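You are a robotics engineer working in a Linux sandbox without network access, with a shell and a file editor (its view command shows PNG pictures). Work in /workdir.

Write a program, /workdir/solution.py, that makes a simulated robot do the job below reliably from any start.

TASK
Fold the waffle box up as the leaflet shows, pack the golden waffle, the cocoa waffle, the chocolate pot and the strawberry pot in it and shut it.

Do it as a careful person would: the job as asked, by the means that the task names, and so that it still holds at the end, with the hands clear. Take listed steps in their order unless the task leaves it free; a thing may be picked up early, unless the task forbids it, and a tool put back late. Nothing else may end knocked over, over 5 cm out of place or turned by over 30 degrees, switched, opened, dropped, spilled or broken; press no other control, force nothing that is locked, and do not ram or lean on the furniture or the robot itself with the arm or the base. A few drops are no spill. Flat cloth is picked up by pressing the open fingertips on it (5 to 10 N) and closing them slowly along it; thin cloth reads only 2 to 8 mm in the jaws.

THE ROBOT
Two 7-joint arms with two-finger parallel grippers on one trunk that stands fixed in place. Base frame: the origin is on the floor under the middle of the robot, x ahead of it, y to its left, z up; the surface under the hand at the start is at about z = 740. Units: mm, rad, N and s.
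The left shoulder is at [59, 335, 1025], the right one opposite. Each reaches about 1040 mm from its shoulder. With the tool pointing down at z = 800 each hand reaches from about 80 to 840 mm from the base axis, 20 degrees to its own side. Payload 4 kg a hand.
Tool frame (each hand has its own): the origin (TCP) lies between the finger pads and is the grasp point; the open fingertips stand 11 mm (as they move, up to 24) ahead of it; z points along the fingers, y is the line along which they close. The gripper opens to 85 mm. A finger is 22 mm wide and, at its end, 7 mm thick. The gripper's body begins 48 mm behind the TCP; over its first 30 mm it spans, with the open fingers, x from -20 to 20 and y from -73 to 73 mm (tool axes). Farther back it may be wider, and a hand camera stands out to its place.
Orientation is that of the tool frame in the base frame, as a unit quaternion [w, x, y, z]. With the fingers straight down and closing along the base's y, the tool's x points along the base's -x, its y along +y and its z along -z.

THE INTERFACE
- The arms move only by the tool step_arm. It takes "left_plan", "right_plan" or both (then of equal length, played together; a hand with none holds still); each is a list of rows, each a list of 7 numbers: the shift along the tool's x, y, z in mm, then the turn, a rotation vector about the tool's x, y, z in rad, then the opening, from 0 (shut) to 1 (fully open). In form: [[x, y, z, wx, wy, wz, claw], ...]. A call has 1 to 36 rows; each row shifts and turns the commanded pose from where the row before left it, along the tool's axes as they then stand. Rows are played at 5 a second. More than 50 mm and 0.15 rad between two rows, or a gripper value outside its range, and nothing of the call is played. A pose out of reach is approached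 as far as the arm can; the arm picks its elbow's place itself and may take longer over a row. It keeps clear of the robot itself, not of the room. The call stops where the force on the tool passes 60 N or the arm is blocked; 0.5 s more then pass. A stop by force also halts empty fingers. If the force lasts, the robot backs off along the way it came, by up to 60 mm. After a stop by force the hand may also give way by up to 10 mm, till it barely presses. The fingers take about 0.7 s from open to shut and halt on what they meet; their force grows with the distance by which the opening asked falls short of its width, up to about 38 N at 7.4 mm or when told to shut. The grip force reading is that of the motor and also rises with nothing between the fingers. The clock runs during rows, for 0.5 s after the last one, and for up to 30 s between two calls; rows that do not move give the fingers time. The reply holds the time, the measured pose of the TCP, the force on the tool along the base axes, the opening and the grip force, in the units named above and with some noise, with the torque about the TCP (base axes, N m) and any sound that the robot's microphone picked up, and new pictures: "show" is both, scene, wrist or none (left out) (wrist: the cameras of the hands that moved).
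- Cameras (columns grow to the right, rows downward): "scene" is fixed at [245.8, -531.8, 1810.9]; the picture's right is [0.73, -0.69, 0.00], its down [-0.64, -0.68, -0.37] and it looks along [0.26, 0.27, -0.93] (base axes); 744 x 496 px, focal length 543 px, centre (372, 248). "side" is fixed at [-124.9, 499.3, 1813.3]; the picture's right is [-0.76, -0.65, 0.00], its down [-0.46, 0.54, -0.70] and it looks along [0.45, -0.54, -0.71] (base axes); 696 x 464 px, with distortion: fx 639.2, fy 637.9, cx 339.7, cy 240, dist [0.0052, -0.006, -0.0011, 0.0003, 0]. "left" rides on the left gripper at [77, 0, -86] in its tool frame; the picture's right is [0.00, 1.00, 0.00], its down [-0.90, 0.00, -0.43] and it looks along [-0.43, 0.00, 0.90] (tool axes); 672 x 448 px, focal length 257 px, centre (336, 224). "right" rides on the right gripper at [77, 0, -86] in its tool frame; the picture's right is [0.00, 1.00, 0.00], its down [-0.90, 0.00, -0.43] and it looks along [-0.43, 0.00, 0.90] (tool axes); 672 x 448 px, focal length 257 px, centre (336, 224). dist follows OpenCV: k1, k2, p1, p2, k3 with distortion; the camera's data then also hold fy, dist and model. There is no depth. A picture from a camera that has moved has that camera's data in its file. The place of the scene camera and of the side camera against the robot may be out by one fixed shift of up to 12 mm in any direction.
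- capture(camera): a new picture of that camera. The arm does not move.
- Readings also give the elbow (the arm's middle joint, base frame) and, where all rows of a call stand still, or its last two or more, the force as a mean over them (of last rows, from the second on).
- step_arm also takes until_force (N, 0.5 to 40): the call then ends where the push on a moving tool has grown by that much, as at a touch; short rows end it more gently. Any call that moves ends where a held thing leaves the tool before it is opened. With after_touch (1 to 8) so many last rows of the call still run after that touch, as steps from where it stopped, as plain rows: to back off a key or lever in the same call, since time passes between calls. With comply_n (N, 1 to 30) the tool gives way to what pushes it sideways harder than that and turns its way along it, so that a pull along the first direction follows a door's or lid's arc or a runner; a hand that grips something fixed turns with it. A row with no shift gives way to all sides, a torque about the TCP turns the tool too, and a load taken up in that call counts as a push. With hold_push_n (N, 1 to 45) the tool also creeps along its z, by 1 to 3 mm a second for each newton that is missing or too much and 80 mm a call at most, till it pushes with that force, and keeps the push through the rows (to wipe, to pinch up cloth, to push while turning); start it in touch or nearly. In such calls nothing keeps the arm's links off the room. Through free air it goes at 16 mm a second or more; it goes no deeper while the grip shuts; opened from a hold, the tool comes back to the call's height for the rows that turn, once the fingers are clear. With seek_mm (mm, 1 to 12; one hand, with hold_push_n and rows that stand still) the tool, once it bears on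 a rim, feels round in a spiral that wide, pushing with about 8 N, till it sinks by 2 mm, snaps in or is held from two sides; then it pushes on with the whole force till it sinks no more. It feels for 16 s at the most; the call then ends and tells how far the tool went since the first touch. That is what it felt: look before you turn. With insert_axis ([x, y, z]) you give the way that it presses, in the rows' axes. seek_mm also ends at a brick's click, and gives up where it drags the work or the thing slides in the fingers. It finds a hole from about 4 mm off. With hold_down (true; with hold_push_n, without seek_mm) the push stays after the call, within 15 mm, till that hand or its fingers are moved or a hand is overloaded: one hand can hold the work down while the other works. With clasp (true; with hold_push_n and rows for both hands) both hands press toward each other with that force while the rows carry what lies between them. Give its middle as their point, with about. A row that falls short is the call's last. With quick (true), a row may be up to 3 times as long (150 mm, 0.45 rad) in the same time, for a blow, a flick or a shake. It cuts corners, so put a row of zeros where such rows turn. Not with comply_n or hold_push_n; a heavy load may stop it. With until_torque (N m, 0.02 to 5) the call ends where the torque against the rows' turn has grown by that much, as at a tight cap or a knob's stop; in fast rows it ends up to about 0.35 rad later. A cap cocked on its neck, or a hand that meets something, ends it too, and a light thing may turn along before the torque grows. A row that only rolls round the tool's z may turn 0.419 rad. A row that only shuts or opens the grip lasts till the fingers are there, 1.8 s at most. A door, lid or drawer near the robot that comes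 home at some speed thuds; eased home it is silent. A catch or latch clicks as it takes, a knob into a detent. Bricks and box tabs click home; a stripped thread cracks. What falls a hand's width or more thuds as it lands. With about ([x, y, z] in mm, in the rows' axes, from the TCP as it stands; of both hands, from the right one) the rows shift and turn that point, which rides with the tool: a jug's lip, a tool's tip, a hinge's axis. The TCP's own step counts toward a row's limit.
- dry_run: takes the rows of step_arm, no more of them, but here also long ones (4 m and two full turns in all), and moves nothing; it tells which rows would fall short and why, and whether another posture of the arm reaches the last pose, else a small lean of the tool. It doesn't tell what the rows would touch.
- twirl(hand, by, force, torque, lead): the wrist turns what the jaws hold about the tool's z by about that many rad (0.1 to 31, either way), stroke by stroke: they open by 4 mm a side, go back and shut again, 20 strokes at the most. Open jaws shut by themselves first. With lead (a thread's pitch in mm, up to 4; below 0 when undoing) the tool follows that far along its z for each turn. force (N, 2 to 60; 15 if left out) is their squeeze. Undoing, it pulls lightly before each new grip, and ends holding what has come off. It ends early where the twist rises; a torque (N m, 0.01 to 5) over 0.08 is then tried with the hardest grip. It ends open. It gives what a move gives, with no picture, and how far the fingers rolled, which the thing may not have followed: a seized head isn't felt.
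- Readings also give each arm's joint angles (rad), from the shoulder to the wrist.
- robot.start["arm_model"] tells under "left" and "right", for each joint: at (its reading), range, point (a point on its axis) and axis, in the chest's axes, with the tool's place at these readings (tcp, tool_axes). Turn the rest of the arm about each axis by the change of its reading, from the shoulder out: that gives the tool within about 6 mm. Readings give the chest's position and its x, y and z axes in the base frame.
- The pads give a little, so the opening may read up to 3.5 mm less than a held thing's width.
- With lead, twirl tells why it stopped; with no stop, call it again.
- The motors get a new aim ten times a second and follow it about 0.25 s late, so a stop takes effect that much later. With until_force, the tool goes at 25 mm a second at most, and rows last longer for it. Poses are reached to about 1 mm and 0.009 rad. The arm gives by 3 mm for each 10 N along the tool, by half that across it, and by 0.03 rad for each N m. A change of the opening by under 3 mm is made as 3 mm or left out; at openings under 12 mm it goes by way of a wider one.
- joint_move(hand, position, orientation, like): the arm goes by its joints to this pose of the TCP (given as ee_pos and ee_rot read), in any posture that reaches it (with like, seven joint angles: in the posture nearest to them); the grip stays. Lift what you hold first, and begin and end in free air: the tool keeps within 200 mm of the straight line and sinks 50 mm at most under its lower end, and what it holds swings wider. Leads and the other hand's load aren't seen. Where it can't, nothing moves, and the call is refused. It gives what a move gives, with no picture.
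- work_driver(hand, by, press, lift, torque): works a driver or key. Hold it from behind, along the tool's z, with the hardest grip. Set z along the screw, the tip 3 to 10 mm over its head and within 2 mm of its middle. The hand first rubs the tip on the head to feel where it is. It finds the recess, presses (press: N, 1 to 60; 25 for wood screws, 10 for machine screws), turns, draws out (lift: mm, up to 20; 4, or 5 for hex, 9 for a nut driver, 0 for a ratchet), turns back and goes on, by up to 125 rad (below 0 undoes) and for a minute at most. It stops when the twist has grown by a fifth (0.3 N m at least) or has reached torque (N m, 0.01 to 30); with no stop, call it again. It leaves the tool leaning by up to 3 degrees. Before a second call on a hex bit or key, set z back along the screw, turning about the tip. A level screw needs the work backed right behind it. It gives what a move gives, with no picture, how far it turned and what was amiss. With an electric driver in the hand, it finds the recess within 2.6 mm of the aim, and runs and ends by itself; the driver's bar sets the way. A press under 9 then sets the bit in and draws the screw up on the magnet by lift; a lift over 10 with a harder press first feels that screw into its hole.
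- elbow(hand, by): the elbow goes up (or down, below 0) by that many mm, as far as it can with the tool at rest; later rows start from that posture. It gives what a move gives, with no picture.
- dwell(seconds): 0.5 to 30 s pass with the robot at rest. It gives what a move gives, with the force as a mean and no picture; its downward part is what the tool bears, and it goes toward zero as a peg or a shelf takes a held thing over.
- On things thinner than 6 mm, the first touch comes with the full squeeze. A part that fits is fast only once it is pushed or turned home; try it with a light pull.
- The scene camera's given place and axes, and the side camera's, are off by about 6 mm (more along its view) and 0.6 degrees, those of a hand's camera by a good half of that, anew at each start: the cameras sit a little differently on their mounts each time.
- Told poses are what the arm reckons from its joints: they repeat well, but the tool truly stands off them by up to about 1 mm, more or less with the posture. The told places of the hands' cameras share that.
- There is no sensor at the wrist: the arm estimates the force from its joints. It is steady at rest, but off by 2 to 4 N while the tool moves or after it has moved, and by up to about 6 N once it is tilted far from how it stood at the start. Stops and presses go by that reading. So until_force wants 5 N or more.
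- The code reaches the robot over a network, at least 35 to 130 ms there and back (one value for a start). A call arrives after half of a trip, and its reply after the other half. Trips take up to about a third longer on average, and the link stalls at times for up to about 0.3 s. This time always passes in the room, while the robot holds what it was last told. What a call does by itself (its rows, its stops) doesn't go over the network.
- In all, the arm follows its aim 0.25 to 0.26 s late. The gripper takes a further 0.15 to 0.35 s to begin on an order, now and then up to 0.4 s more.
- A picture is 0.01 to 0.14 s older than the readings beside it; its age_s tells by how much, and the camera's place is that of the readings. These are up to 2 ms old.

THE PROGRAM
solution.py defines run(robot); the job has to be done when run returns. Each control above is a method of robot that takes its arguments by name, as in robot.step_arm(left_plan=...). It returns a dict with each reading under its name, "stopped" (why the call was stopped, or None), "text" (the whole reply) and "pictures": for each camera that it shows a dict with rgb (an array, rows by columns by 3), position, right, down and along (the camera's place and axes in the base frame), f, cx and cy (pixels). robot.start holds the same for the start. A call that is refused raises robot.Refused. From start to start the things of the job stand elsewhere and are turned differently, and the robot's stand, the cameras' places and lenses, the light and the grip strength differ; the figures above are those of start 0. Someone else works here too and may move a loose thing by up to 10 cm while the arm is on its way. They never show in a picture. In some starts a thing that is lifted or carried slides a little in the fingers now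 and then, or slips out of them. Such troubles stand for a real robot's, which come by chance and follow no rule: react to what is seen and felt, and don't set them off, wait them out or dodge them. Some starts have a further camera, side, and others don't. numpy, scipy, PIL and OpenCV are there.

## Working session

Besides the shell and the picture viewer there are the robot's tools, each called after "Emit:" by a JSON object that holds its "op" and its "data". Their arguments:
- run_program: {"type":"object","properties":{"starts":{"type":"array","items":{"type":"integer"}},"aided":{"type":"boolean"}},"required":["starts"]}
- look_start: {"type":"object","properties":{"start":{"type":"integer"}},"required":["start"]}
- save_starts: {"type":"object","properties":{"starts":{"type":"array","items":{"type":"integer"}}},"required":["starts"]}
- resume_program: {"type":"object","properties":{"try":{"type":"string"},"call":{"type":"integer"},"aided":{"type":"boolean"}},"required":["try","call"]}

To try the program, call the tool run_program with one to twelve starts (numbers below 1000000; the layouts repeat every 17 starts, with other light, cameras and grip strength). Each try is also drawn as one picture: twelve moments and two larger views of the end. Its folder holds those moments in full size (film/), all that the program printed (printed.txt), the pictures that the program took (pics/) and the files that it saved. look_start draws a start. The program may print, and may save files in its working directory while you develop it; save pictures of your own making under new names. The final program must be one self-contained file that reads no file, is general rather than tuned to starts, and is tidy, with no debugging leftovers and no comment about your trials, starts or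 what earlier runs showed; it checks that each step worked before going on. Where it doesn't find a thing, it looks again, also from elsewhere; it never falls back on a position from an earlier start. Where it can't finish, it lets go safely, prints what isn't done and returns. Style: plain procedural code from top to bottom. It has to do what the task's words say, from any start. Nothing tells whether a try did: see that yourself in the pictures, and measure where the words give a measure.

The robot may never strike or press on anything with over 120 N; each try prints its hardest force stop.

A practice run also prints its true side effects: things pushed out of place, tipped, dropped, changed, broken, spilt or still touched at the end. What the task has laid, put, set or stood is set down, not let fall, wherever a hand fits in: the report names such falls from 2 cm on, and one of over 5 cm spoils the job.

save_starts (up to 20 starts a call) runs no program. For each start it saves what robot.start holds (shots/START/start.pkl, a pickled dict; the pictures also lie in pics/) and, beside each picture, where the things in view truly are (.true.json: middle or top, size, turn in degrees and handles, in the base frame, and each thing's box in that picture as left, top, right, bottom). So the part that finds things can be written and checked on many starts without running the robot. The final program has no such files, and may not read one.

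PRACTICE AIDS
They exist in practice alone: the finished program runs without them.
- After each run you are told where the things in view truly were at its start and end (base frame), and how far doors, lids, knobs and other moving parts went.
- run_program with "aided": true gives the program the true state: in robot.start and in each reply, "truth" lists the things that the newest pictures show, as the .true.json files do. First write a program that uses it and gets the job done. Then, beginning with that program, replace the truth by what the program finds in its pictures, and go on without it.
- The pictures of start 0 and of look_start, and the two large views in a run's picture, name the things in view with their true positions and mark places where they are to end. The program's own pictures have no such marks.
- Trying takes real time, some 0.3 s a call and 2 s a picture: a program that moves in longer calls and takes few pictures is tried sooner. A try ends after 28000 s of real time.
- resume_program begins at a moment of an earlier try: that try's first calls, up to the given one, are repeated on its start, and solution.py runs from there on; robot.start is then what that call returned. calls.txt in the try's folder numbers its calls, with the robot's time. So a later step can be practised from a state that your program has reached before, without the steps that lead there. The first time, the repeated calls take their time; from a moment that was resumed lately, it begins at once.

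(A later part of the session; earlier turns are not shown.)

```bash
cd /workdir && cat src/p2.py
```

```text
# ---------------------------------------------------------------- the shape of the box

def both_ways(half):
    return half + [(-u, v) for u, v in half[::-1]]


def cut_pattern():
    """Each panel with its parent, the compass angle and distance of its hinge, and its flat outline."""
    panels = {
        'floor': (None, 0, 0, both_ways([(88.4, -92), (88.4, 92)])),
        'front wall': ('floor', 90, 92, both_ways([(88.4, 92), (88.4, 146.1)])),
        'wall top': ('front wall', 90, 146.1, both_ways([(85.3, 146.1), (85.3, 151)])),
        'inner wall': ('wall top', 90, 151, both_ways([(85.5, 151), (83, 202.6), (66, 202.6), (66, 204.5),
                                                       (32, 204.5), (32, 202.6)])),
        'back wall': ('floor', -90, 92, both_ways([(88.4, -92), (88.4, -146)])),
        'lid': ('back wall', -90, 146, both_ways([(85.3, -146), (85.3, -323)])),
        'flap': ('lid', -90, 323, both_ways([(80, -323), (69, -368.6)]))}
    for side, sign in (('far', 1), ('near', -1)):
        def mirrored(points, end=1):
            return [(sign * u, end * v) for u, v in points]
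        out = 90 - 90 * sign
        ear = [(90, 90), (140, 90), (140, 130), (130, 149), (90, 149)]
        wing = [(85.3, -150), (103.5, -159.5), (115.7, -174.3), (125.6, -190.4), (131.2, -205), (131.2, -299.6), (85.3, -317.7)]
        panels[side + ' side'] = ('floor', out, 88.4, mirrored([(88.4, -90), (141.5, -90), (141.5, 90), (88.4, 90)]))
        panels[side + ' front ear'] = (side + ' side', 90, 90, mirrored(ear))
        panels[side + ' back ear'] = (side + ' side', -90, 90, mirrored(ear, -1))
        panels[side + ' wing'] = ('lid', out, 85.3, mirrored(wing))
    return panels


PANELS = cut_pattern()


def faces(shape, eye):
    """Corners (box frame) of the face that each panel shows to the eye, for the given fold angles."""
    frames, corners = {None: (np.eye(3), CARD / 2 * Z)}, {}
    for name, (parent, out, distance, outline) in PANELS.items():
        axes, shift = frames[parent]
        fold, hinge = turn(np.cross(compass(out), Z), shape.get(name, 0)), distance * compass(out)
        axes, shift = axes @ fold, axes @ (hinge - fold @ hinge) + shift
        frames[name] = axes, shift
        middle = vec(*outline) @ axes[:, :2].T + shift
        corners[name] = middle + CARD / 2 * np.sign((eye - middle[0]) @ axes[:, 2]) * axes[:, 2]
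    return corners


def lies_flat(name):
    return name is None or (not S['shape'].get(name) and lies_flat(PANELS[name][0]))


def is_firm(name):
    """Whether a panel's place is sure enough to tell from it where the box is."""
    latched = 'wall top' in S['shape'] and name in ('front wall', 'wall top', 'far side', 'near side')
    return latched or lies_flat('lid' if name == 'flap' else name)


# ---------------------------------------------------------------- pictures

def camera(picture, mounts=None):
    """Place and axes of a hand's camera, corrected for how it truly sits on its mount."""
    mount = (mounts or S['mounts'])[picture['hand']]
    axes = picture['axes']
    return picture['position'] + axes @ mount[:3], axes @ Rotation.from_rotvec(mount[3:], degrees=True).as_matrix()


def project(picture, points, mounts=None):
    place, axes = camera(picture, mounts)
    seen = (points - place) @ axes
    return picture['f'] * seen[..., :2] / np.maximum(seen[..., 2:], 20) + (picture['cx'], picture['cy'])


def sample(image, pixels, outside=0):
    pixels = pixels.astype(np.float32)
    return cv2.remap(image, pixels[..., 0], pixels[..., 1], cv2.INTER_LINEAR, borderValue=(outside,) * 4)


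def grid(x_range, y_range, cell, z):
    """World points of a level map; its rows run along x and its columns along y."""
    x, y = np.meshgrid(np.arange(*x_range, cell), np.arange(*y_range, cell), indexing='ij')
    return np.stack([x, y, np.full(x.shape, z)], -1)


def develop(hand, shot):
    """Add to a picture its brightness and tints, each relative to the wood of the table."""
    picture = dict(shot, hand=hand, axes=np.c_[shot['right'], shot['down'], shot['along']])
    red, green, blue = np.log(cv2.GaussianBlur(shot['rgb'].astype(np.float32), (0, 0), 0.8) + 3).transpose(2, 0, 1)
    tones = np.dstack([green, blue - red, green - red])
    upper = cv2.blur(tones, (7, 7))[:270:3, ::3].reshape(-1, 3)
    lit = upper[upper[:, 0] > np.percentile(upper[:, 0], 90) - 0.8]
    wood = S['wood'].get(hand, np.percentile(lit[:, 1], 20))
    for width in (0.12, 0.08):
        alike = lit[np.abs(lit[:, 1] - wood) < width]
        wood = np.median(alike[:, 1]) if len(alike) > 200 else wood
    S['wood'].setdefault(hand, wood)
    tones -= np.median(alike if len(alike) > 200 else lit, 0)
    picture['light'], picture['blue'], picture['green'] = (np.ascontiguousarray(t) for t in tones.transpose(2, 0, 1))
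    dark = cv2.morphologyEx((picture['light'] < -1.15).astype(np.uint8), cv2.MORPH_OPEN, np.ones((5, 5)))
    picture['clear'] = 1 - cv2.dilate(dark, np.ones((7, 7))).astype(np.float32)
    picture['card'] = np.clip((picture['blue'] - 0.08) / 0.16, 0, 1)
    return picture


def look(hand):
    return develop(hand, S['robot'].capture(camera=hand)['pictures'][hand])


def look_from(hand, u, v, height, yaw=180, clearance=130):
    """A picture with the hand's camera over (u, v); it sees farthest toward the compass angle yaw."""
    axes = attitude(yaw)
    pose = within_reach(hand, (to_world((u, v, height)) - axes @ vec(77, 0, -86), axes, OPEN))
    travel(hand, pose, clearance, settle=3)
    return look(hand)


# ---------------------------------------------------------------- finding the box

def silhouette(picture, shape):
    mask = np.zeros(picture['card'].shape, np.uint8)
    for corners in faces(shape, to_box(camera(picture)[0])).values():
        cv2.fillPoly(mask, [np.round(16 * project(picture, to_world(corners))).astype(np.int32)], 1, shift=4)
    return mask


def match_outline(picture, span):
    """Points of the box's outline, its normals in the picture, and where card meets wood along them."""
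    mask = silhouette(picture, S['shape']).astype(np.float32)
    points, tangents = [], []
    for name, corners in faces(S['shape'], to_box(camera(picture)[0])).items():
        for a, b in zip(corners, np.roll(corners, -1, 0)) if is_firm(name) else ():
            length = np.linalg.norm(b - a)
            for along in np.arange(5, length - 4, 5):
                points.append(a + (b - a) * along / length)
                tangents.append((b - a) / length)
    points = vec(*points)
    pixels = project(picture, to_world(points))
    tangent = project(picture, to_world(points + tangents)) - pixels
    tangent /= np.linalg.norm(tangent, axis=1, keepdims=True) + 1e-9
    normal = tangent[:, ::-1] * (1, -1)
    beside = sample(mask, pixels[:, None] + vec(-5, -2, 2, 5)[:, None] * normal[:, None])
    step = beside[:, :2].mean(1) - beside[:, 2:].mean(1)
    normal *= np.sign(step)[:, None]
    offsets = np.arange(-span - 3, span + 3.1, 0.5)
    rays = pixels[:, None] + offsets[:, None] * normal[:, None]
    blue = sum(sample(picture['blue'], rays + k * tangent[:, None]) for k in (-1.5, 0, 1.5)) / 3
    clear = sample(picture['clear'], rays)
    inner, outer = (blue[:, :-12] + blue[:, 2:-10]) / 2, (blue[:, 12:] + blue[:, 10:-2]) / 2
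    usable = (clear[:, :-12] > 0.9) & (clear[:, 12:] > 0.9) & (np.abs(outer) < 0.17) & (inner - outer > 0.14)
    drop = blue[:, 3:-9] + blue[:, 4:-8] + blue[:, 5:-7] - blue[:, 7:-5] - blue[:, 8:-4] - blue[:, 9:-3]
    best = np.argmax(np.where(usable, drop, -9), 1)
    rows = np.arange(len(best))
    shown = (np.abs(step) > 0.8) & (sample(picture['clear'], pixels[:, None])[:, 0] > 0.9)
    good = shown & usable[rows, best]
    near = best[:, None] + np.arange(13)
    level = (blue[rows[:, None], near] - outer[rows, best, None]) / np.maximum((inner - outer)[rows, best, None], 0.1)
    where = offsets[best] - 0.25 + 0.5 * np.clip(level, -0.2, 1.2).sum(1)
    return points[good], normal[good], (pixels + where[:, None] * normal)[good], shown.sum()


def fit_box(pictures, calibrate=False):
    """Fit the box's place, and on request the camera mounts; gives the share of the outline that fits."""
    hands = sorted({picture['hand'] for picture in pictures}) if calibrate else []
    spread = np.tile([4, 4, 4, 0.4, 0.4, 0.4], len(hands))

    def unpack(values):
        return values[:3], {**S['mounts'], **{hand: values[3 + 6 * k:9 + 6 * k] for k, hand in enumerate(hands)}}

    def misses(values):
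        box, mounts = unpack(values)
        edges = [((project(picture, to_world(points, box), mounts) - found) * normals).sum(1)
                 for picture, (points, normals, found, _) in zip(pictures, matches)]
        return np.concatenate([*edges, values[3:] / spread, (box - S['box']) * 0.01])
    for span in (12, 6, 3):
        matches = [match_outline(picture, span) for picture in pictures]
        if sum(len(match[0]) for match in matches) < 20:
            return 0
        fit = least_squares(misses, np.concatenate([S['box'], *[S['mounts'][hand] for hand in hands]]),
                            loss='soft_l1', f_scale=0.5)
        S['box'], S['mounts'] = unpack(fit.x)
    count = sum(len(match[0]) for match in matches)
    return np.sum(np.abs(fit.fun[:count]) < 1.5) / sum(match[3] for match in matches)


def search_box(pictures, reach, angle):
    """The box's rough place, within a distance and an angle of where it is thought to be."""
    cell, (x, y, yaw) = 4, S['box']
    half = reach + 420
    points = grid((x - half, x + half + 1), (y - half, y + half + 1), cell, TABLE)
    votes = sum(sample((2 * picture['card'] - 1) * picture['clear'], project(picture, points)) for picture in pictures)
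    votes = np.clip(votes, -1, 1)
    eye, best = to_box(camera(pictures[0])[0]), None
    shadows = [eye + (corners - eye) * (eye[2] / (eye[2] - corners[:, 2:])) for corners in faces(S['shape'], eye).values()]
    for trial in np.arange(yaw - angle, yaw + angle + 1, 2):
        mask = np.zeros((211, 211), np.uint8)
        for shadow in shadows:
            cv2.fillPoly(mask, [np.round(to_world(shadow, (0, 0, trial))[:, 1::-1] / cell + 105).astype(np.int32)], 1)
        band = np.ones((11, 11))
        pattern = (mask - 0.7 * cv2.erode(mask, band)) - (cv2.dilate(mask, band) - mask)
        _, score, _, (column, row) = cv2.minMaxLoc(cv2.matchTemplate(votes, pattern.astype(np.float32), cv2.TM_CCORR))
        if best is None or score > best[0]:
            best = score, vec(x - reach + cell * row, y - reach + cell * column, trial)
    return best[1]


def panel_angle(name, picture, angles=range(0, 111, 3)):
    """The fold angle at which a panel's silhouette fits the picture best."""
    wood = (1 - 2 * picture['card']) * picture['clear']
    return min(angles, key=lambda angle: wood[silhouette(picture, {**S['shape'], name: angle}) > 0].sum())



def track_box(pictures, reach=112, angle=24, least=0.45):
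    """Update the box's place from the pictures, also if it was moved; tells whether they show it."""
    known, fits = S['box'], []
    for guess in (known, search_box(pictures, reach, angle)):
        S['box'] = guess
        fits.append((fit_box(pictures), S['box']))
    share, box = max(fits, key=lambda fit: fit[0])
    S['box'] = box if share > least else known
    return share > least


def locate_box(hand, v, u=60, yaw=180, clearance=130):
    """Update the box's place from a picture over (u, v), or else from nearby; gives the picture."""
    for shift, height in ((0, 330), (-45, 370), (35, 370)):
        picture = look_from(hand, u + shift, v, height, yaw, clearance)
        if track_box([picture]):
            return picture
    raise Trouble('the box is not to be seen')


def distance(box, other):
    """How far two places of the box lie apart, at its corners."""
    return np.linalg.norm((box - other) * (1, 1, 2))


def survey():
    """Find the blank, learn from several views of it how the cameras sit, and map the table."""
    for hand in HANDS:
        swing_to(hand, (vec(430, 240 * SIDE[hand], TABLE + 300), turn(Z, 180) @ DOWN, OPEN))
    for v, yaw in ((0, 180), (-150, 110), (100, 250)):
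        if not track_box([look_from('right', 110, v, 400, yaw)], 200, 44, 0.25):
            continue
        park('left')
        pictures = [look_from('right', *view) for view in ((0, 40, 330, 260), (70, -120, 370, 180), (0, -280, 330, 100))]
        park('right')
        pictures += [look_from('left', *view) for view in ((0, 40, 330, 110), (70, 140, 370, 180), (0, 200, 330, 260))]
        if fit_box(pictures, calibrate=True) > 0.7:
            return map_table(pictures)
        S['mounts'] = {hand: np.zeros(6) for hand in HANDS}
        park('left')
    raise Trouble('the blank is not to be seen clearly')


# ---------------------------------------------------------------- room on the table

def map_table(pictures):
    """Map how far each spot is from the table's near edge and from whatever stands on the table."""
    points = grid((0, 1000), (-1000, 600), MAP_CELL, TABLE)
    free = np.zeros(points.shape[:2], np.uint8)
    for picture in pictures:
        wood = (np.abs(picture['blue']) < 0.15) & (np.abs(picture['green']) < 0.08) & (picture['light'] > -0.9)
        free |= sample(wood.astype(np.float32), project(picture, points)) > 0.9
    beside_box = np.abs(points[0, :, 1] - S['box'][1]) < 400
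    edge = np.argmax(free[:, beside_box].mean(1) > 0.4)
    blank = np.zeros_like(free)
    for corners in faces({}, Z).values():
        cv2.fillPoly(blank, [np.round(map_cells(to_world(corners))).astype(np.int32)], 1)
    free = cv2.morphologyEx(free | cv2.dilate(blank, np.ones((3, 3))), cv2.MORPH_CLOSE, np.ones((5, 5)))
    free[:edge] = 0
    S['room'] = MAP_CELL * (cv2.distanceTransform(free, cv2.DIST_L2, 5) - cv2.distanceTransform(1 - free, cv2.DIST_L2, 5))
    S['home'] = S['box']


def map_cells(points):
    return (points[..., 1::-1] + (1000, 0)) / MAP_CELL


def margins(places, spots, wrists):
    """For each place (x, y, yaw) of the box, the least that is to spare in room and in reach.

    spots are (u, v, the free distance wanted there); wrists are (hand, u, v, height).
    """
    c, s = cos_sin(places[:, 2:])

    def laid(u, v):
        return np.stack([places[:, :1] + c * u - s * v, places[:, 1:2] + s * u + c * v], -1)
    u, v, wanted = vec(*spots).T
    spare = (sample(S['room'], map_cells(laid(u, v))) - wanted).min(1)
    for hand, u, v, height in wrists:
        level = np.linalg.norm(laid(u, v)[:, 0] - SHOULDER[hand][:2], axis=1)
        arm = np.hypot(level, TABLE + height - SHOULDER[hand][2])
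        spare = np.minimum(spare, np.minimum(arm - 245, 722 - arm))
    return spare


def best_place(spots, wrists):
    """Where the box should lie for the next steps; it stays where it is if that will do."""
    x, y, _ = S['home']
    places = np.stack(np.meshgrid(np.arange(x - 120, x + 121, 6), np.arange(y - 84, y + 160, 6),
                                  np.arange(-18, 19, 3)), -1).reshape(-1, 3)
    places = np.vstack([S['box'], places])
    effort = np.linalg.norm((places - S['box']) * (1, 1, 3), axis=1)
    score = np.minimum(margins(places, spots, wrists), 22) - 0.01 * effort - 0.1 * np.abs(places[:, 2])
    score[0] += 8
    return places[np.argmax(score)]


# ---------------------------------------------------------------- finding the food

def oval(yaw, length, width, cell):
    """A mask of a waffle's shape, with its length along yaw, on a map of 140 mm square."""
    x, y = np.moveaxis(grid((-70, 71), (-70, 71), cell, 0) @ turn(Z, yaw), -1, 0)[:2]
    return (np.abs(2 * x / length) ** 3 + np.abs(2 * y / width) ** 3 < 1).astype(np.float32)


def see_waffle(name, picture, points, cell):
    """Middle and direction of the patch of the waffle's colour, and how well it has its shape."""
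    light, blue, green = (sample(picture[tone], project(picture, points)) for tone in ('light', 'blue', 'green'))
    golden = (blue < -0.3) & (light > -1.5)
    patch = (green < -0.06) & (green > -0.6) & (golden if 'golden' in name else ~golden & (light < -0.6))
    patch = cv2.morphologyEx(patch.astype(np.float32), cv2.MORPH_CLOSE, np.ones((8 // cell + 1,) * 2))
    fits = []
    for yaw in range(0, 180, 10):
        inside, around = oval(yaw, 94, 54, cell), oval(yaw, 130, 90, cell) - oval(yaw, 104, 66, cell)
        scores = cv2.filter2D(patch, -1, inside / inside.sum() - 0.5 * around / around.sum(), borderType=cv2.BORDER_CONSTANT)
        fits.append((scores.max(), yaw, points.reshape(-1, 3)[scores.argmax()]))
    score, yaw, middle = max(fits, key=lambda fit: fit[0])
    for _ in range(3 if score > 0.3 else 0):
        own = points[(patch > 0) & (np.abs((points - middle) @ turn(Z, yaw)) < (58, 36, 1)).all(-1)]
        middle, spread = own.mean(0), np.cov(own[:, :2].T)
        yaw = np.degrees(np.arctan2(2 * spread[0, 1], spread[0, 0] - spread[1, 1])) / 2 % 180
    return middle, yaw, score / 0.65


def see_pot(name, picture, points, cell):
    """Middle of the rings on the pot's foil, and how plain they are."""
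    light, green = (sample(picture[tone], project(picture, points)) for tone in ('light', 'green'))
    slope = cv2.Sobel(light, -1, 0, 1) + 1j * cv2.Sobel(light, -1, 1, 0)
    edges = slope ** 2 / (np.abs(slope) ** 2 + (0.25 * cell) ** 2)
    offsets = grid((-28, 29), (-28, 29), cell, 0) @ (1, 1j, 0)
    ring = (np.abs(offsets) > 17) & (np.abs(offsets) < 26)
    rays = np.exp(2j * np.angle(offsets)) * ring / ring.sum()
    scores = cv2.filter2D(edges.real, -1, rays.real) + cv2.filter2D(edges.imag, -1, rays.imag)
    red = (cv2.blur(green, (24 // cell + 1,) * 2) < -0.33).astype(np.uint8)
    suits = red if 'strawberry' in name else 1 - cv2.dilate(red, np.ones((30 // cell,) * 2))
    scores = cv2.GaussianBlur(scores, (0, 0), 1 / cell) * suits
    return points.reshape(-1, 3)[scores.argmax()], 0, scores.max() / 0.35


def see_food(name, picture, around, reach, foot):
    """Place (x, y) and direction of a piece of food within reach of a point, or None."""
    cell = 1 if reach < 100 else 2
    x, y = np.round(around[:2])
    see, level = (see_waffle, 11) if 'waffle' in name else (see_pot, 21)
    middle, yaw, plainness = see(name, picture, grid((x - reach, x + reach), (y - reach, y + reach), cell, foot + level), cell)
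    return (middle[:2], yaw) if plainness > 1 else None
```

```bash
cd /workdir && cat src/p3.py
```

```text
# ---------------------------------------------------------------- folding

def edge_poses(hinge, out, yaw, away, gap, lean=5, roll=15):
    """Poses that put the inner face of the outer pad on an arc about a hinge.

    The panel points toward the compass angle out; the hand is rolled toward away, so that
    only a corner of the pad touches the table.
    """
    outward = compass(out)
    axes = turn(box_axes() @ np.cross(Z, compass(away)), roll) @ attitude(yaw, lean, out)
    y = np.sign(box_axes() @ outward @ axes[:, 1]) * gap / 2
    x = -11 * np.sign(axes[2, 0]) if roll else 0

    def on_arc(angle, radius, rise=0, behind=0):
        c, s = cos_sin(angle)
        point = vec(*hinge, 0.2 + rise) + radius * (c * outward + s * Z) + behind * (s * outward - c * Z)
        return tips_at(point, axes, gap, x, y)
    return on_arc


def steady(hand, u, v, lean, toward, force=34):
    """One hand pins the box; the other makes sure that it still lies where it was last seen."""
    if S['hold'] and S['hold'][0] == hand and S['pinned'] == (u, v):
        return
    for _ in range(3):
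        release()
        park(OTHER[hand])
        known, S['pinned'] = S['box'], (u, v)
        hold_down(hand, u, v, lean, toward, force)
        locate_past_holder()
        if distance(known, S['box']) < 9:
            return
    raise Trouble('the box does not stay where it is seen')


def locate_past_holder():
    holder = S['hold'][0]
    locate_box(OTHER[holder], 130 if holder == 'right' else min(S['pinned'][1] - 120, -170))


def lift_edge(hand, on_arc, length, preload):
    """Press the pad against the cut edge of a flat panel; gives the poses that then lift it."""
    travel(hand, on_arc(0, length + 10, 70))
    move(hand, on_arc(0, length + 8, 15), on_arc(0, length + 6, 2), on_arc(0, length + 5, -4))
    move(hand, on_arc(0, length - preload, -4), step=2.5)
    return [on_arc(angle, length - preload) for angle in (0, 5, 12, 20, 28, 36)]


def overfold(hand, panel, hinge, out, length, gap, top, seconds, enough):
    """Fold a panel well past upright and hold it there, so that its crease sets."""
    for preload, aside in ((10, 0), (12, 8), (8, -8), (13, 0), (10, 14)):
        if S['shape'].get(panel, 0) >= enough:
            return
        spot = vec(*hinge) + aside * compass(out + 90)[:2]
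        yaw, away = (180, 180) if out == -90 else (90, 90 * SIDE[hand])
        on_arc, angle = edge_poses(spot, out, yaw, away, gap), S['shape'].get(panel, 0) - 22
        if angle < 10:
            path, angle = lift_edge(hand, on_arc, length, preload), 36
        else:
            travel(hand, on_arc(angle, length + 15, 50))
            path, top = [on_arc(angle, length + 15), on_arc(angle, length - 8)], top + 3
        move(hand, *path, *[on_arc(a, length - 11, 0, 1) for a in (*range(angle + 10, top - 6, 14), top)])
        wait(seconds)
        move(hand, *[on_arc(a, length - 8) for a in range(top - 18, 84, -20)], on_arc(80, length - 6),
             on_arc(68, length + 2), on_arc(62, length + 15), on_arc(62, length + 15, 40))
        view = 60 if hand == 'left' else min(hinge[1] - 50 * (out != -90), -150)
        S['shape'][panel] = panel_angle(panel, look_from(hand, 0, view, 300, 90))
        if S['shape'][panel] < 30:
            S['shape'][panel] = 0
            locate_past_holder()
    if S['shape'][panel] < enough:
        raise Trouble('the %s does not stay up' % panel)


def slide_box(side, goal):
    """Right hand: take a side wall and slide the box to a new place (x, y, yaw)."""
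    start = S['box']

    def on_wall(x, y, yaw, gap):
        place = to_world(((FLOOR_U + 1.5) * SIGN[side], 0, 28), (x, y, yaw))
        return place + tip_depth(gap) * Z, turn(Z, yaw + 90) @ DOWN, gap
    travel('right', raised(on_wall(*start, 44), 60))
    move('right', on_wall(*start, 44), *ramp(on_wall, [(*start, 44), (*start, 0), (*start, 0)], [6, 2]))
    rows = int(max(np.linalg.norm(goal[:2] - start[:2]) / 10, abs(goal[2] - start[2]) / 2)) + 1
    move('right', *ramp(on_wall, [(*start, 0), (*goal, 0), (*goal, 0)], [rows, 2]))
    move('right', *[on_wall(*goal, 30)] * 4, raised(on_wall(*goal, 30), 80))
    S['box'] = goal


def bring_box(side, needs):
    """Slide the box, if need be, to where the next steps have room and both hands reach it."""
    for _ in range(3):
        if distance(best_place(*needs), S['box']) == 0:
            return
        release()
        park('left')
        locate_box('right', -40)
        slide_box(side, best_place(*needs))
        locate_box('right', -40)


def fold_side(side):
    if side == 'far':
        hand = 'right'
        steady('left', 0, 50, 30, 90)
    else:
        hand = 'left'
        steady('right', 40, -55, 28, -90)
    brace(4 * SIGN[side], 0)
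    overfold(hand, side + ' side', (FLOOR_U * SIGN[side], 0), 90 - 90 * SIGN[side], 53.1, 60, 148, 6, 69)


def fold_sides():
    """Fold up a side that has room as the blank lies; by it, bring the box into place; then the other."""
    spare = {side: margins(S['box'][None], *needs)[0] for side, needs in SIDE_NEEDS.items()}
    first, second = ('near', 'far') if spare['near'] > min(spare['far'], 12) else ('far', 'near')
    fold_side(first)
    bring_box(first, FRONT_NEEDS)
    fold_side(second)


def sweep_ear(hand, side, end):
    """Sweep an ear inward round its upright hinge, well past square, and let it spring back."""
    c, s = cos_sin(82)
    up, inward, lengthwise = vec(c * side, 0, s), vec(-s * side, 0, c), vec(0, end, 0)
    axes = attitude(180, 12, 90 * end)

    def behind_ear(angle, off=13):
        c, s = cos_sin(angle)
        point = vec(FLOOR_U * side, 90 * end, 0) + 16 * up
        return tips_at(point + 36 * (c * lengthwise + s * inward) + off * (s * lengthwise - c * inward), axes)
    travel(hand, raised(behind_ear(0, 34), 70), 90)
    move(hand, behind_ear(0, 34), *[behind_ear(angle) for angle in range(0, 151, 15)])
    wait(3)
    move(hand, behind_ear(130), behind_ear(100), behind_ear(85), raised(behind_ear(85), 70))


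def fold_ears(hand, end, sign):
    ears = {'%s %s ear' % (side, end): SIGN[side] for side in ('near', 'far')}
    for _ in range(3):
        standing_out = [ear for ear in ears if not S['shape'].get(ear)]
        if not standing_out:
            return
        for ear in standing_out:
            sweep_ear(hand, ears[ear], sign)
        picture = look_from(hand, 0, 135 * sign, 300, 90)
        for ear in standing_out:
            S['shape'][ear] = 0 if panel_angle(ear, picture, (0, 84)) == 0 else 84
    raise Trouble('the %s ears do not stay in' % end)


def fold_back_ears():
    steady('left', 0, 50, 30, 90)
    fold_ears('right', 'back', -1)


def fold_front_ears():
    steady('right', 0, -65, 28, -90)
    fold_ears('left', 'front', 1)


def crease_inner_wall():
    lifting, rolling = edge_poses((0, 151), 90, 180, 180, 50), edge_poses((0, 148), 90, 180, 180, 50)
    for preload in (9, 11, 7, 12, 9):
        move('left', *lift_edge('left', lifting, 52, preload), lifting(46, 41, 0, 1), lifting(60, 41, 0, 1),
             *[rolling(a, 43, 2, 1) for a in (75, 90, 105, 120)],
             *[rolling(a, 41, 4, 1) for a in (135, 150, 165, 176)])
        wait(5)
        move('left', rolling(150, 42, 4), rolling(120, 44, 3), rolling(90, 46, 3), rolling(70, 52),
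             rolling(60, 62), rolling(60, 62, 30))
        if panel_angle('inner wall', look_from('left', 0, 150, 300, 90)) > 60:
            S['shape']['inner wall'] = 92
            return
        locate_past_holder()
    raise Trouble('the inner wall does not stay up')


def outside_front(v, z, lean, gap):
    """Left hand astride the front wall; (v, z) is the inner edge of the outer fingertip."""
    axes = attitude(180, lean, 90)
    return tips_at((0, v, z), axes, gap, 0, np.sign(box_axes()[:, 1] @ axes[:, 1]) * gap / 2)


def over_front(u, z, tilt, gap):
    """Left hand astride the front wall and tilted along it, so that its knuckles press on top."""
    return tips_at((u, 90, z), attitude(180, tilt, 180), gap, -11)


def fold_front():
    """Raise the front wall, roll the inner wall over the ears and press till its tabs click."""
    steady('right', 0, -65, 28, -90)
    brace(0, 4)
    if not S['shape'].get('inner wall'):
        crease_inner_wall()
    on_arc, length = edge_poses((0, FLOOR_V), 90, 180, 180, OPEN, 8, 0), 59.7
    travel('left', on_arc(0, length + 16, 75))
    move('left', on_arc(0, length + 14, 15), on_arc(0, length + 8, 2), on_arc(0, length + 4, -2))
    move('left', on_arc(0, length - 6, -2), step=2.5)
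    move('left', *[on_arc(a, length - 6) for a in (0, 6, 13, 20, 28, 36)])
    move('left', on_arc(46, length - 9, 0, 1), on_arc(60, length - 12, 0, 1))
    move('left', outside_front(112, 36, 25, OPEN), outside_front(100, 38, 36, OPEN), outside_front(93, 38, 36, OPEN))
    move('left', *ramp(outside_front, [(93, 38, 36, OPEN), (93, 38, 36, 40)], [10]))
    move('left', *ramp(outside_front, [(93, 38, 36, 40), (93, 38, 24, 34), (93, 37, 12, 28), (93, 35, 0, 23),
                                       (93, 30, 0, 16), (93, 26, 0, 10), (93, 24, 0, 0), (93, 24, 0, 0)], [4] * 7))
    if jaw_width('left') < 2.5:
        raise Trouble('the front wall is not between the fingers')
    S['clicks'] = 0
    move('left', *[over_front(-11, 28, 0, 9)] * 6)
    move('left', *ramp(over_front, [(-11, 28, 0, 9), (30, 16, 42, 9)], [10]))
    for _ in range(3):
        move('left', *ramp(over_front, [(30, 16, 42, 9), (30, -14, 42, 9), (30, -14, 42, 9)], [12, 2]))
        move('left', *[over_front(30, -14, 42, 0)] * 5, *[over_front(30, -18, 42, 0)] * 4)
        move('left', *[over_front(30, -14, 42, 14)] * 6)
        move('left', *[over_front(30, 10, 42, 14)] * 3)
        if S['clicks'] >= 2:
            break
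    move('left', *[over_front(30, 20, 42, 40)] * 4, over_front(0, 80, 42, 40))
    if S['clicks'] < 2:
        raise Trouble('the tabs of the inner wall did not click home')
    S['shape'].update({'front wall': 90, 'wall top': 88, 'inner wall': 92, 'far side': 89, 'near side': 89,
                       'far front ear': 90, 'near front ear': 90})


def crease_lid():
    """Crease the flap and the wings while the table backs the lid."""
    bring_box('far', LID_NEEDS)
    steady('left', 0, -200, 38, 100)
    brace(0, -4)
    overfold('right', 'flap', (0, -323), -90, 46, 40, 135, 3, 57)
    for side in ('far', 'near'):
        brace(4 * SIGN[side], 0)
        overfold('right', side + ' wing', (LID_U * SIGN[side], -255), 90 - 90 * SIGN[side], 45.7, 50, 160, 6, 87)


def on_flap(wall, lid, lean, gap, rise=0, pull=0):
    """Right hand on the flap, with the back wall and the lid at these angles."""
    (wall_c, wall_s), (lid_c, lid_s) = cos_sin(wall), cos_sin(wall + lid)
    hinge = (0, -FLOOR_V - (WALL + pull) * wall_c - LID_LENGTH * lid_c, 0.7 + (WALL + pull) * wall_s + LID_LENGTH * lid_s)
    axes = attitude(180, lean, 90)
    return tips_at(vec(*hinge) - (12 + rise) * (axes[:, 2] @ box_axes()), axes, gap)


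def raise_lid():
    """Take the lid by its flap, and break the creases of the lid and of the back wall."""
    steady('left', 0, 18, 18, 90, 24)
    travel('right', on_flap(0, 0, 0, 56, 90))
    move('right', on_flap(0, 0, 0, 56, 30), on_flap(0, 0, 0, 56),
         *ramp(on_flap, [(0, 0, 0, 56), (0, 0, 0, 0), (0, 0, 0, 0)], [5, 3]))
    if jaw_width('right') < 0.7:
        raise Trouble('the flap is not between the fingers')
    move('right', *ramp(on_flap, [(0, 0, 0, 0), (3, 30, 10, 0), (8, 60, 22, 0), (10, 75, 28, 0)], [4, 4, 3]))
    wait(1)
    move('right', *ramp(on_flap, [(10, 75, 28, 0, 0, 0), (30, 55, 30, 0, 0, 1), (55, 30, 30, 0, 0, 2),
                                  (80, 8, 30, 0, 0, 2)], [3, 3, 3]))
    wait(4)
    move('right', *ramp(on_flap, [(80, 8, 30, 0), (55, 22, 26, 0), (30, 32, 22, 0)], [3, 3]))
    move('right', *ramp(on_flap, [(30, 32, 22, 0, 0), (30, 32, 22, 40, 0), (30, 32, 22, 40, 60)], [4, 3]))
    before = dict(S['shape'])
    S['shape'].update({'back wall': 28, 'lid': 30, 'flap': 56})
    if panel_angle('lid', look_from('right', 0, -300, 380, 90, 270), range(-28, 60, 4)) < 8:
        S['shape'] = before
        raise Trouble('the lid does not stay up')
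    park('right', 270)
    release()


# ---------------------------------------------------------------- packing

def is_packed(name, seen):
    u, v, _ = to_box((*seen[0], TABLE)) - (*FOOD[name]['place'], 0)
    return abs(u) < 11 and abs(v) < 16


def find_food(name):
    """Place and direction of a piece of food, from a view over the box and the tray or from others."""
    picture = locate_box('left', -20, 0, 90)
    for view in (None, (130, 200, 330, 180), (0, 130, 330, 90), (0, 200, 330, 250)):
        picture = look_from('left', *view) if view else picture
        seen = see_food(name, picture, to_world((0, 180, 0)), 340, TABLE + TRAY)
        if seen:
            return seen
    raise Trouble('the %s is not to be seen' % name)


def close_in(name, seen, attempt):
    """Hover over a piece of food till it is seen right under the fingers; gives the pose to grip it."""
    food = FOOD[name]
    for _ in range(4):
        yaw = (seen[1] - 45) % 180 + 45 if 'waffle' in name else (135, 90, 180)[attempt % 3]
        place = vec(*seen[0], TABLE + TRAY + food['height'] + tip_depth(food['grip']))
        pose = place, turn(Z, yaw) @ DOWN, food['width'] + 14
        travel('left', raised(pose, 55), 75, settle=3)
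        before, seen = seen, see_food(name, look('left'), seen[0], 80, TABLE + TRAY)
        if not seen:
            break
        if np.linalg.norm(seen[0] - before[0]) < 4 and abs((seen[1] - before[1] + 90) % 180 - 90) < 4:
            return vec(*seen[0], place[2]), turn(Z, (seen[1] - before[1] + 90) % 180 - 90) @ pose[1], pose[2]
    raise Trouble('the %s is not under the fingers' % name)


def lower(pose):
    """Left hand: go down gently; tells whether it got there without meeting anything too early."""
    move('left', pose, step=5, until_force=6)
    return measured('left')[0][2] < pose[0][2] + 9


def set_down(name, pose):
    """Left hand: lower the food till it stands and let go; where something is in the way, keep it."""
    move('left', raised(pose, 28), step=25)
    S['carrying'] = False
    if not lower(pose):
        S['carrying'] = True
        return False
    pose = with_gap(S['aim']['left'], FOOD[name]['width'] + 4)
    move('left', *[pose] * 4, raised(pose, 30), raised(pose, 70))
    return True


def fetch(name, seen, attempt):
    """Left hand: pick up a piece of food, carry it low and set it down at its place in the box."""
    food = FOOD[name]
    pick = close_in(name, seen, attempt)
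    move('left', raised(pick, 28))
    if not lower(pick):
        raise Trouble('the fingers do not fit round the %s' % name)
    pick = with_gap(pick, food['grip'])
    if move('left', *[pick] * 6)['left_gripper_force'] < 0.7:
        raise Trouble('the %s is not between the fingers' % name)

    def held_at(u, v, foot):
        return tips_at((u, v, foot + food['height']), attitude(180), food['grip'])
    u, v = food['place']
    if to_box(pick[0])[1] > 150:
        path = [raised(pick, 38), held_at(u, 150, 42), held_at(u, 135, WALL + 15), held_at(u, v, WALL + 15)]
    else:
        path = [raised(pick, WALL + 13), held_at(u, v, WALL + 15)]
    S['carrying'] = True
    move('left', raised(pick, 12), *path, step=25)
    if not set_down(name, held_at(u, v, CARD)):
        move('left', *path[::-1], step=25)
        set_down(name, pick)


def pack():
    for name in FOOD:
        for attempt in range(6):
            seen = find_food(name)
            if is_packed(name, seen):
                break
            try:
                fetch(name, seen, attempt)
            except Trouble as trouble:
                print('Trouble: %s.' % trouble)
                withdraw('left')
        else:
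            raise Trouble('the %s is not in the box' % name)


# ---------------------------------------------------------------- shutting

def before_box(v, z, lean):
    """Left hand shut, flat side to the box's front; (v, z) is the fingertips' leading edge."""
    return tips_at((0, v, z), attitude(270, lean, 90), 0, -11)


def behind_box(v, z, lean):
    """Right hand shut, flat side to the box's back; (v, z) is the fingertips' leading edge."""
    return tips_at((0, v, z), attitude(90, lean, -90), 0, -11)


def on_lid(angle, along):
    c, s = cos_sin(angle)
    return behind_box(-FLOOR_V + along * s - 0.7 * c, WALL + 0.2 + along * c + 0.7 * s, 0)


def shut():
    """Push the back wall upright against the left hand, roll over onto the lid and tuck the flap in."""
    travel('left', before_box(130, 60, 35))
    move('left', before_box(115, 30, 35), before_box(95, 15, 35))
    move('right', behind_box(-290, 240, 10), behind_box(-290, 110, 15), behind_box(-240, 38, 15))
    move('right', *[behind_box(*key) for key in
                    ((-150, 36, 15), (-125, 40, 12), (-108, 44, 10), (-98, 45, 8), (-92, 45, 6))], step=8)
    move('right', behind_box(-92, 52, 4), behind_box(-89, 59, 2), behind_box(-80, 68, 0), step=4)
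    move('right', on_lid(55, 22), on_lid(60, 25), on_lid(64, 45), on_lid(68, 70), step=6)
    move('left', before_box(150, 25, 35), before_box(150, 60, 4), before_box(135, 60, 4))
    move('left', before_box(85, 60, 4), step=4)
    move('right', on_lid(72, 70), on_lid(76, 70), on_lid(80, 70), step=2)
    move('left', before_box(100, 64, 4), before_box(130, 100, 10), step=8)
    move('right', on_lid(84, 90), on_lid(88, 120), on_lid(92, 150), step=8)
    wait(8)
    move('right', behind_box(58, 75, 0), step=5)
    S['shape'].update({'back wall': 90, 'lid': 90, 'flap': 88})
    park('left')
    picture = look_from('right', 170, 0, 300)
    if panel_angle('lid', picture, range(30, 95, 2)) < 84:
        raise Trouble('the lid does not stay shut')
    park('right')


# ---------------------------------------------------------------- the job

STEPS = (('finding the blank', survey),
         ('folding the sides up', fold_sides),
         ('folding the back ears in', fold_back_ears),
         ('folding the front ears in', fold_front_ears),
         ('folding the front wall', fold_front),
         ('creasing the flap and the wings', crease_lid),
         ('raising the back wall and the lid', raise_lid),
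         ('packing the waffles and pots', pack),
         ('shutting the lid', shut))


def begin(robot):
    S.clear()
    S.update(robot=robot, reply=robot.start, model=robot.start['arm_model'], hold=None, carrying=False, clicks=0,
             shape={}, wood={}, mounts={hand: np.zeros(6) for hand in HANDS}, box=vec(450, -200, 0))
    S['aim'] = {hand: (*measured(hand), OPEN) for hand in HANDS}


def run(robot):
    begin(robot)
    for number, (_, step) in enumerate(STEPS):
        for _ in range(2):
            try:
                step()
                break
            except (Trouble, robot.Refused) as trouble:
                print('Trouble: %s.' % trouble)
                for hand in sorted(HANDS, key=lambda hand: bool(S['hold']) and S['hold'][0] == hand):
                    withdraw(hand)
        else:
            print('Not done: %s.' % ', '.join(name for name, _ in STEPS[number:]))
            return
```

```bash
cd /workdir && cat src/dbg.py && cat lp sm && cat vt.py && ls runs | tail -20
```

```text
# ======== development overlay
import pickle,base64,traceback,time
RESUME=None
D={'T':{},'n':0,'err':vec(0,0,0),'v':1,'step':''}
TRUE={'far side':'left side','near side':'right side','far back ear':'left back ear','near back ear':'right back ear','far front ear':'left front ear','near front ear':'right front ear','front wall':'front wall','wall top':'wall top','inner wall':'inner wall','back wall':'back wall','lid':'lid','flap':'lid flap','far wing':'left lid wing','near wing':'right lid wing'}
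_print=print
def print(*a):
    with open('log.txt','a') as f: f.write(' '.join(str(x) for x in a)+'\n')
    if str(a[0]).startswith(('Stopped','Not done','Trouble','The ')): _print(*a)
def f1(v,n=1): return ','.join(f'{x:.{n}f}' for x in v)
PIV={'waffle box back wall':(0,-92),'waffle box front wall':(0,92),'waffle box left side':(88.4,0),'waffle box right side':(-88.4,0)}
def true_box(things):
    T={t['name']:t for t in things or []}
    if 'waffle box' not in T: return None
    A=[(0,0)];B=[T['waffle box']['centre'][:2]]
    for k,v in PIV.items():
        if k in T: A.append(v);B.append(T[k]['pivot'][:2])
    A=np.array(A,float);B=np.array(B,float);a0,b0=A.mean(0),B.mean(0);A=A-a0;B=B-b0
    an=np.degrees(np.arctan2((A[:,0]*B[:,1]-A[:,1]*B[:,0]).sum(),(A*B).sum())) if len(A)>2 else (T['waffle box']['yaw']+360)%360-180
    return vec(*(b0-(turn(Z,an)@vec(*a0,0))[:2]),an)
class Spy:
    def __init__(s,r): s.r=r;s.start=r.start;s.Refused=r.Refused;s.ang={}
    def __getattr__(s,k):
        def f(**a):
            r=getattr(s.r,k)(**a);D['n']+=1
            for t in r.get('truth') or []: D['T'][t['name']]=t
            o=f"#{D['n']} {k[:4]}"
            hs=[h for h in HANDS if h+'_plan' in a or a.get('hand')==h]
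            for h in hs:
                p=vec(*r[h+'_ee_pos']);F=vec(*r[h+'_wrist_force'])
                if 'box' in S: p=to_box(p);F=F@box_axes()
                o+=f" {h[0].upper()} {f1(p,0)} F={f1(F,0)} w={r[h+'_gripper_width']}/{r[h+'_gripper_force']} q={f1(np.degrees(r[h+'_joint angles']),0)} ey={r[h+'_elbow'][1]:.0f}"
            for n in TRUE:
                t=D['T'].get('waffle box '+TRUE[n])
                if t and abs(t['now']-s.ang.get(n,0))>=1.5: s.ang[n]=t['now'];o+=f" {''.join(w[0] for w in n.split()) if n not in ('far wing','flap','lid') else n[:4].strip()+n[4:5]}={t['now']:.0f}"
            if k=='capture':
                b=true_box(r.get('truth'));o+=' '+a['camera']
                if b is not None and 'box' in S: o+=f" box {f1(b)} miss {f1(S['box']-b)}";D['tb']=b
                h=a['camera']
                if h in HANDS:
                    with open('looks.pkl','ab') as fl: pickle.dump(dict(n=D['n'],step=D['step'],hand=h,pic=r['pictures'][h],tool=measured(h),gap=jaw_width(h),truth=r.get('truth'),true=b,box=S.get('box'),shape=dict(S['shape']),T=dict(D['T']),aims=dict(S['aim']),mount=S.get('mount')),fl)
            if r.get('stopped'): o+=' STOP '+r['stopped'][:110]
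            ex=[l[:160] for l in r['text'].split('\n') if k!='capture' and not l.startswith(('time:','left_','right_','chest','stopped in','left joints allow','right joints allow','stops so far','head pan'))]
            print(o,*ex)
            return r
        return f
def checkpoint(tag):
    print('==',tag,'call',D['n'],'t',S['reply']['time'])
    with open('state.pkl','ab') as f: pickle.dump(dict(tag=tag,S={k:v for k,v in S.items() if k not in ('robot','reply')},D=D),f)
_begin=begin
def _wrap(i,name,fn):
    def g():
        if i<D.get('from',0) or i>D.get('to',99): return
        D['step']=name;D['i']=i;checkpoint(i)
        globals()[fn.__name__]()
    return g
STEPS=tuple((n,_wrap(i,n,f)) for i,(n,f) in enumerate(STEPS))
def begin(robot):
    _begin(robot);S['robot']=Spy(robot) if 'model' in S else None
    if RESUME:
        st=pickle.loads(base64.b64decode(RESUME));S.update(st['S']);D.update(st['D']);D['from']=st['tag']
    D.update(OPT)
if True:
    _b=_begin
    def _begin(robot):
        if RESUME: robot.start.setdefault('arm_model',None)
        _b(robot)
_run=run
def run(robot):
    t=time.time()
    try: _run(robot)
    except Exception: print('CRASH',traceback.format_exc());_print('CRASH')
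    print('== end call',D['n'],'t',S['reply']['time'],'real',round(time.time()-t))
def _log(name,fmt):
    f=globals()[name]
    def g(*a,**k):
        r=f(*a,**k)
        try: print('  >',name,fmt(r,*a,**k))
        except Exception as e: print('  > logfail',name,e)
        return r
    globals()[name]=g
def _tb():
    try: return D['tb']
    except KeyError: return S['box']
_log('track_box',lambda r,*a,**k:f"{r} box {f1(S['box'])} MISS {f1(S['box']-_tb())}")
_log('panel_angle',lambda r,n,*a,**k:f"{n} {r} true {D['T'].get('waffle box '+TRUE[n],{}).get('now')}")
_log('best_place',lambda r,*a,**k:f"{f1(r,0)} margin {margins(r[None],*a)[0]:.0f}")
_log('see_food',lambda r,n,*a,**k:f"{n} "+('None' if r is None else f"{f1(r[0])} yaw {r[1]:.0f} MISS {f1(r[0]-D['T'][n]['centre'][:2]) if n in D['T'] else ''}"))
OPT={}
#!/bin/bash
# ./lp RUN FROM TO : log between steps
d=$(ls -d /workdir/runs/$1*|head -1); awk -v a="$2" -v b="$3" '/^== /{on=($2>=a && $2<=b)} on' $d/log.txt | sed 's/ q=[-0-9,]*//; s/ ey=[-0-9]*//; s/ box [-0-9.,]* miss.*//; s/ step / /' | cut -c1-${4:-200}
#!/bin/bash
# short summary of runs: ./sm 057 058
cd /workdir; for r in "$@"; do d=$(ls -d runs/$r*); echo "$d: $(grep -E 'STOP|Stopped|CRASH|heard|Not done' $d/log.txt | sed 's/ q=[-0-9,]*//; s/ ey=[-0-9]*//' | cut -c1-200)"; done
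import pickle,glob,numpy as np,sys,time
G={}
def load():
    G.clear();exec(open('/workdir/src/p1.py').read()+open('/workdir/src/p2.py').read(),G);return G
def looks(run):
    out=[];f=open(glob.glob(f'/workdir/runs/{run}*')[0]+'/looks.pkl','rb')
    while True:
        try: out.append(pickle.load(f))
        except EOFError: return out
def fresh():
    S=G['S'];S.clear();S.update(shape={},wood={},mounts={h:np.zeros(6) for h in ('left','right')},box=np.array([450,-200,0.]));return S
np.set_printoptions(suppress=True,precision=2,linewidth=160)
import cv2
from PIL import Image
from tools import mont
def draw(p,sc=2,crop=None,mode='rgb'):
    S=G['S'];im=p['rgb'] if mode=='rgb' else np.repeat(np.clip(p[mode]*300+100,0,255).astype(np.uint8)[...,None],3,2)
    im=cv2.resize(im,None,fx=sc,fy=sc,interpolation=cv2.INTER_CUBIC)
    f=lambda px:np.round((px+.5)*sc-.5).astype(np.int32)
    for c in G['faces'](S['shape'],G['to_box'](G['camera'](p)[0])).values(): cv2.polylines(im,[f(G['project'](p,G['to_world'](c)))],True,(255,0,0))
    for q in G['match_outline'](p,3)[2]: cv2.circle(im,tuple(int(x) for x in f(q)),1,(0,0,255),-1)
    im=Image.fromarray(im)
    return im.crop([c*sc for c in crop]) if crop else im
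def calib(run):
    L=looks(run);S=fresh();n=sum(l['step'].startswith('find') for l in L)
    P=[G['develop'](l['hand'],l['pic']) for l in L]
    S['box']=L[2]['true'].copy();G['fit_box'](P[1:n],True);return L,P,S
058_start107
058_start108
058_start111
058_start112
058_start117
058_start118
059_start104
059_start111
060_start102
060_start107
060_start108
060_start112
060_start117
060_start118
061_start102
061_start103
061_start107
061_start109
061_start110
061_start112
```

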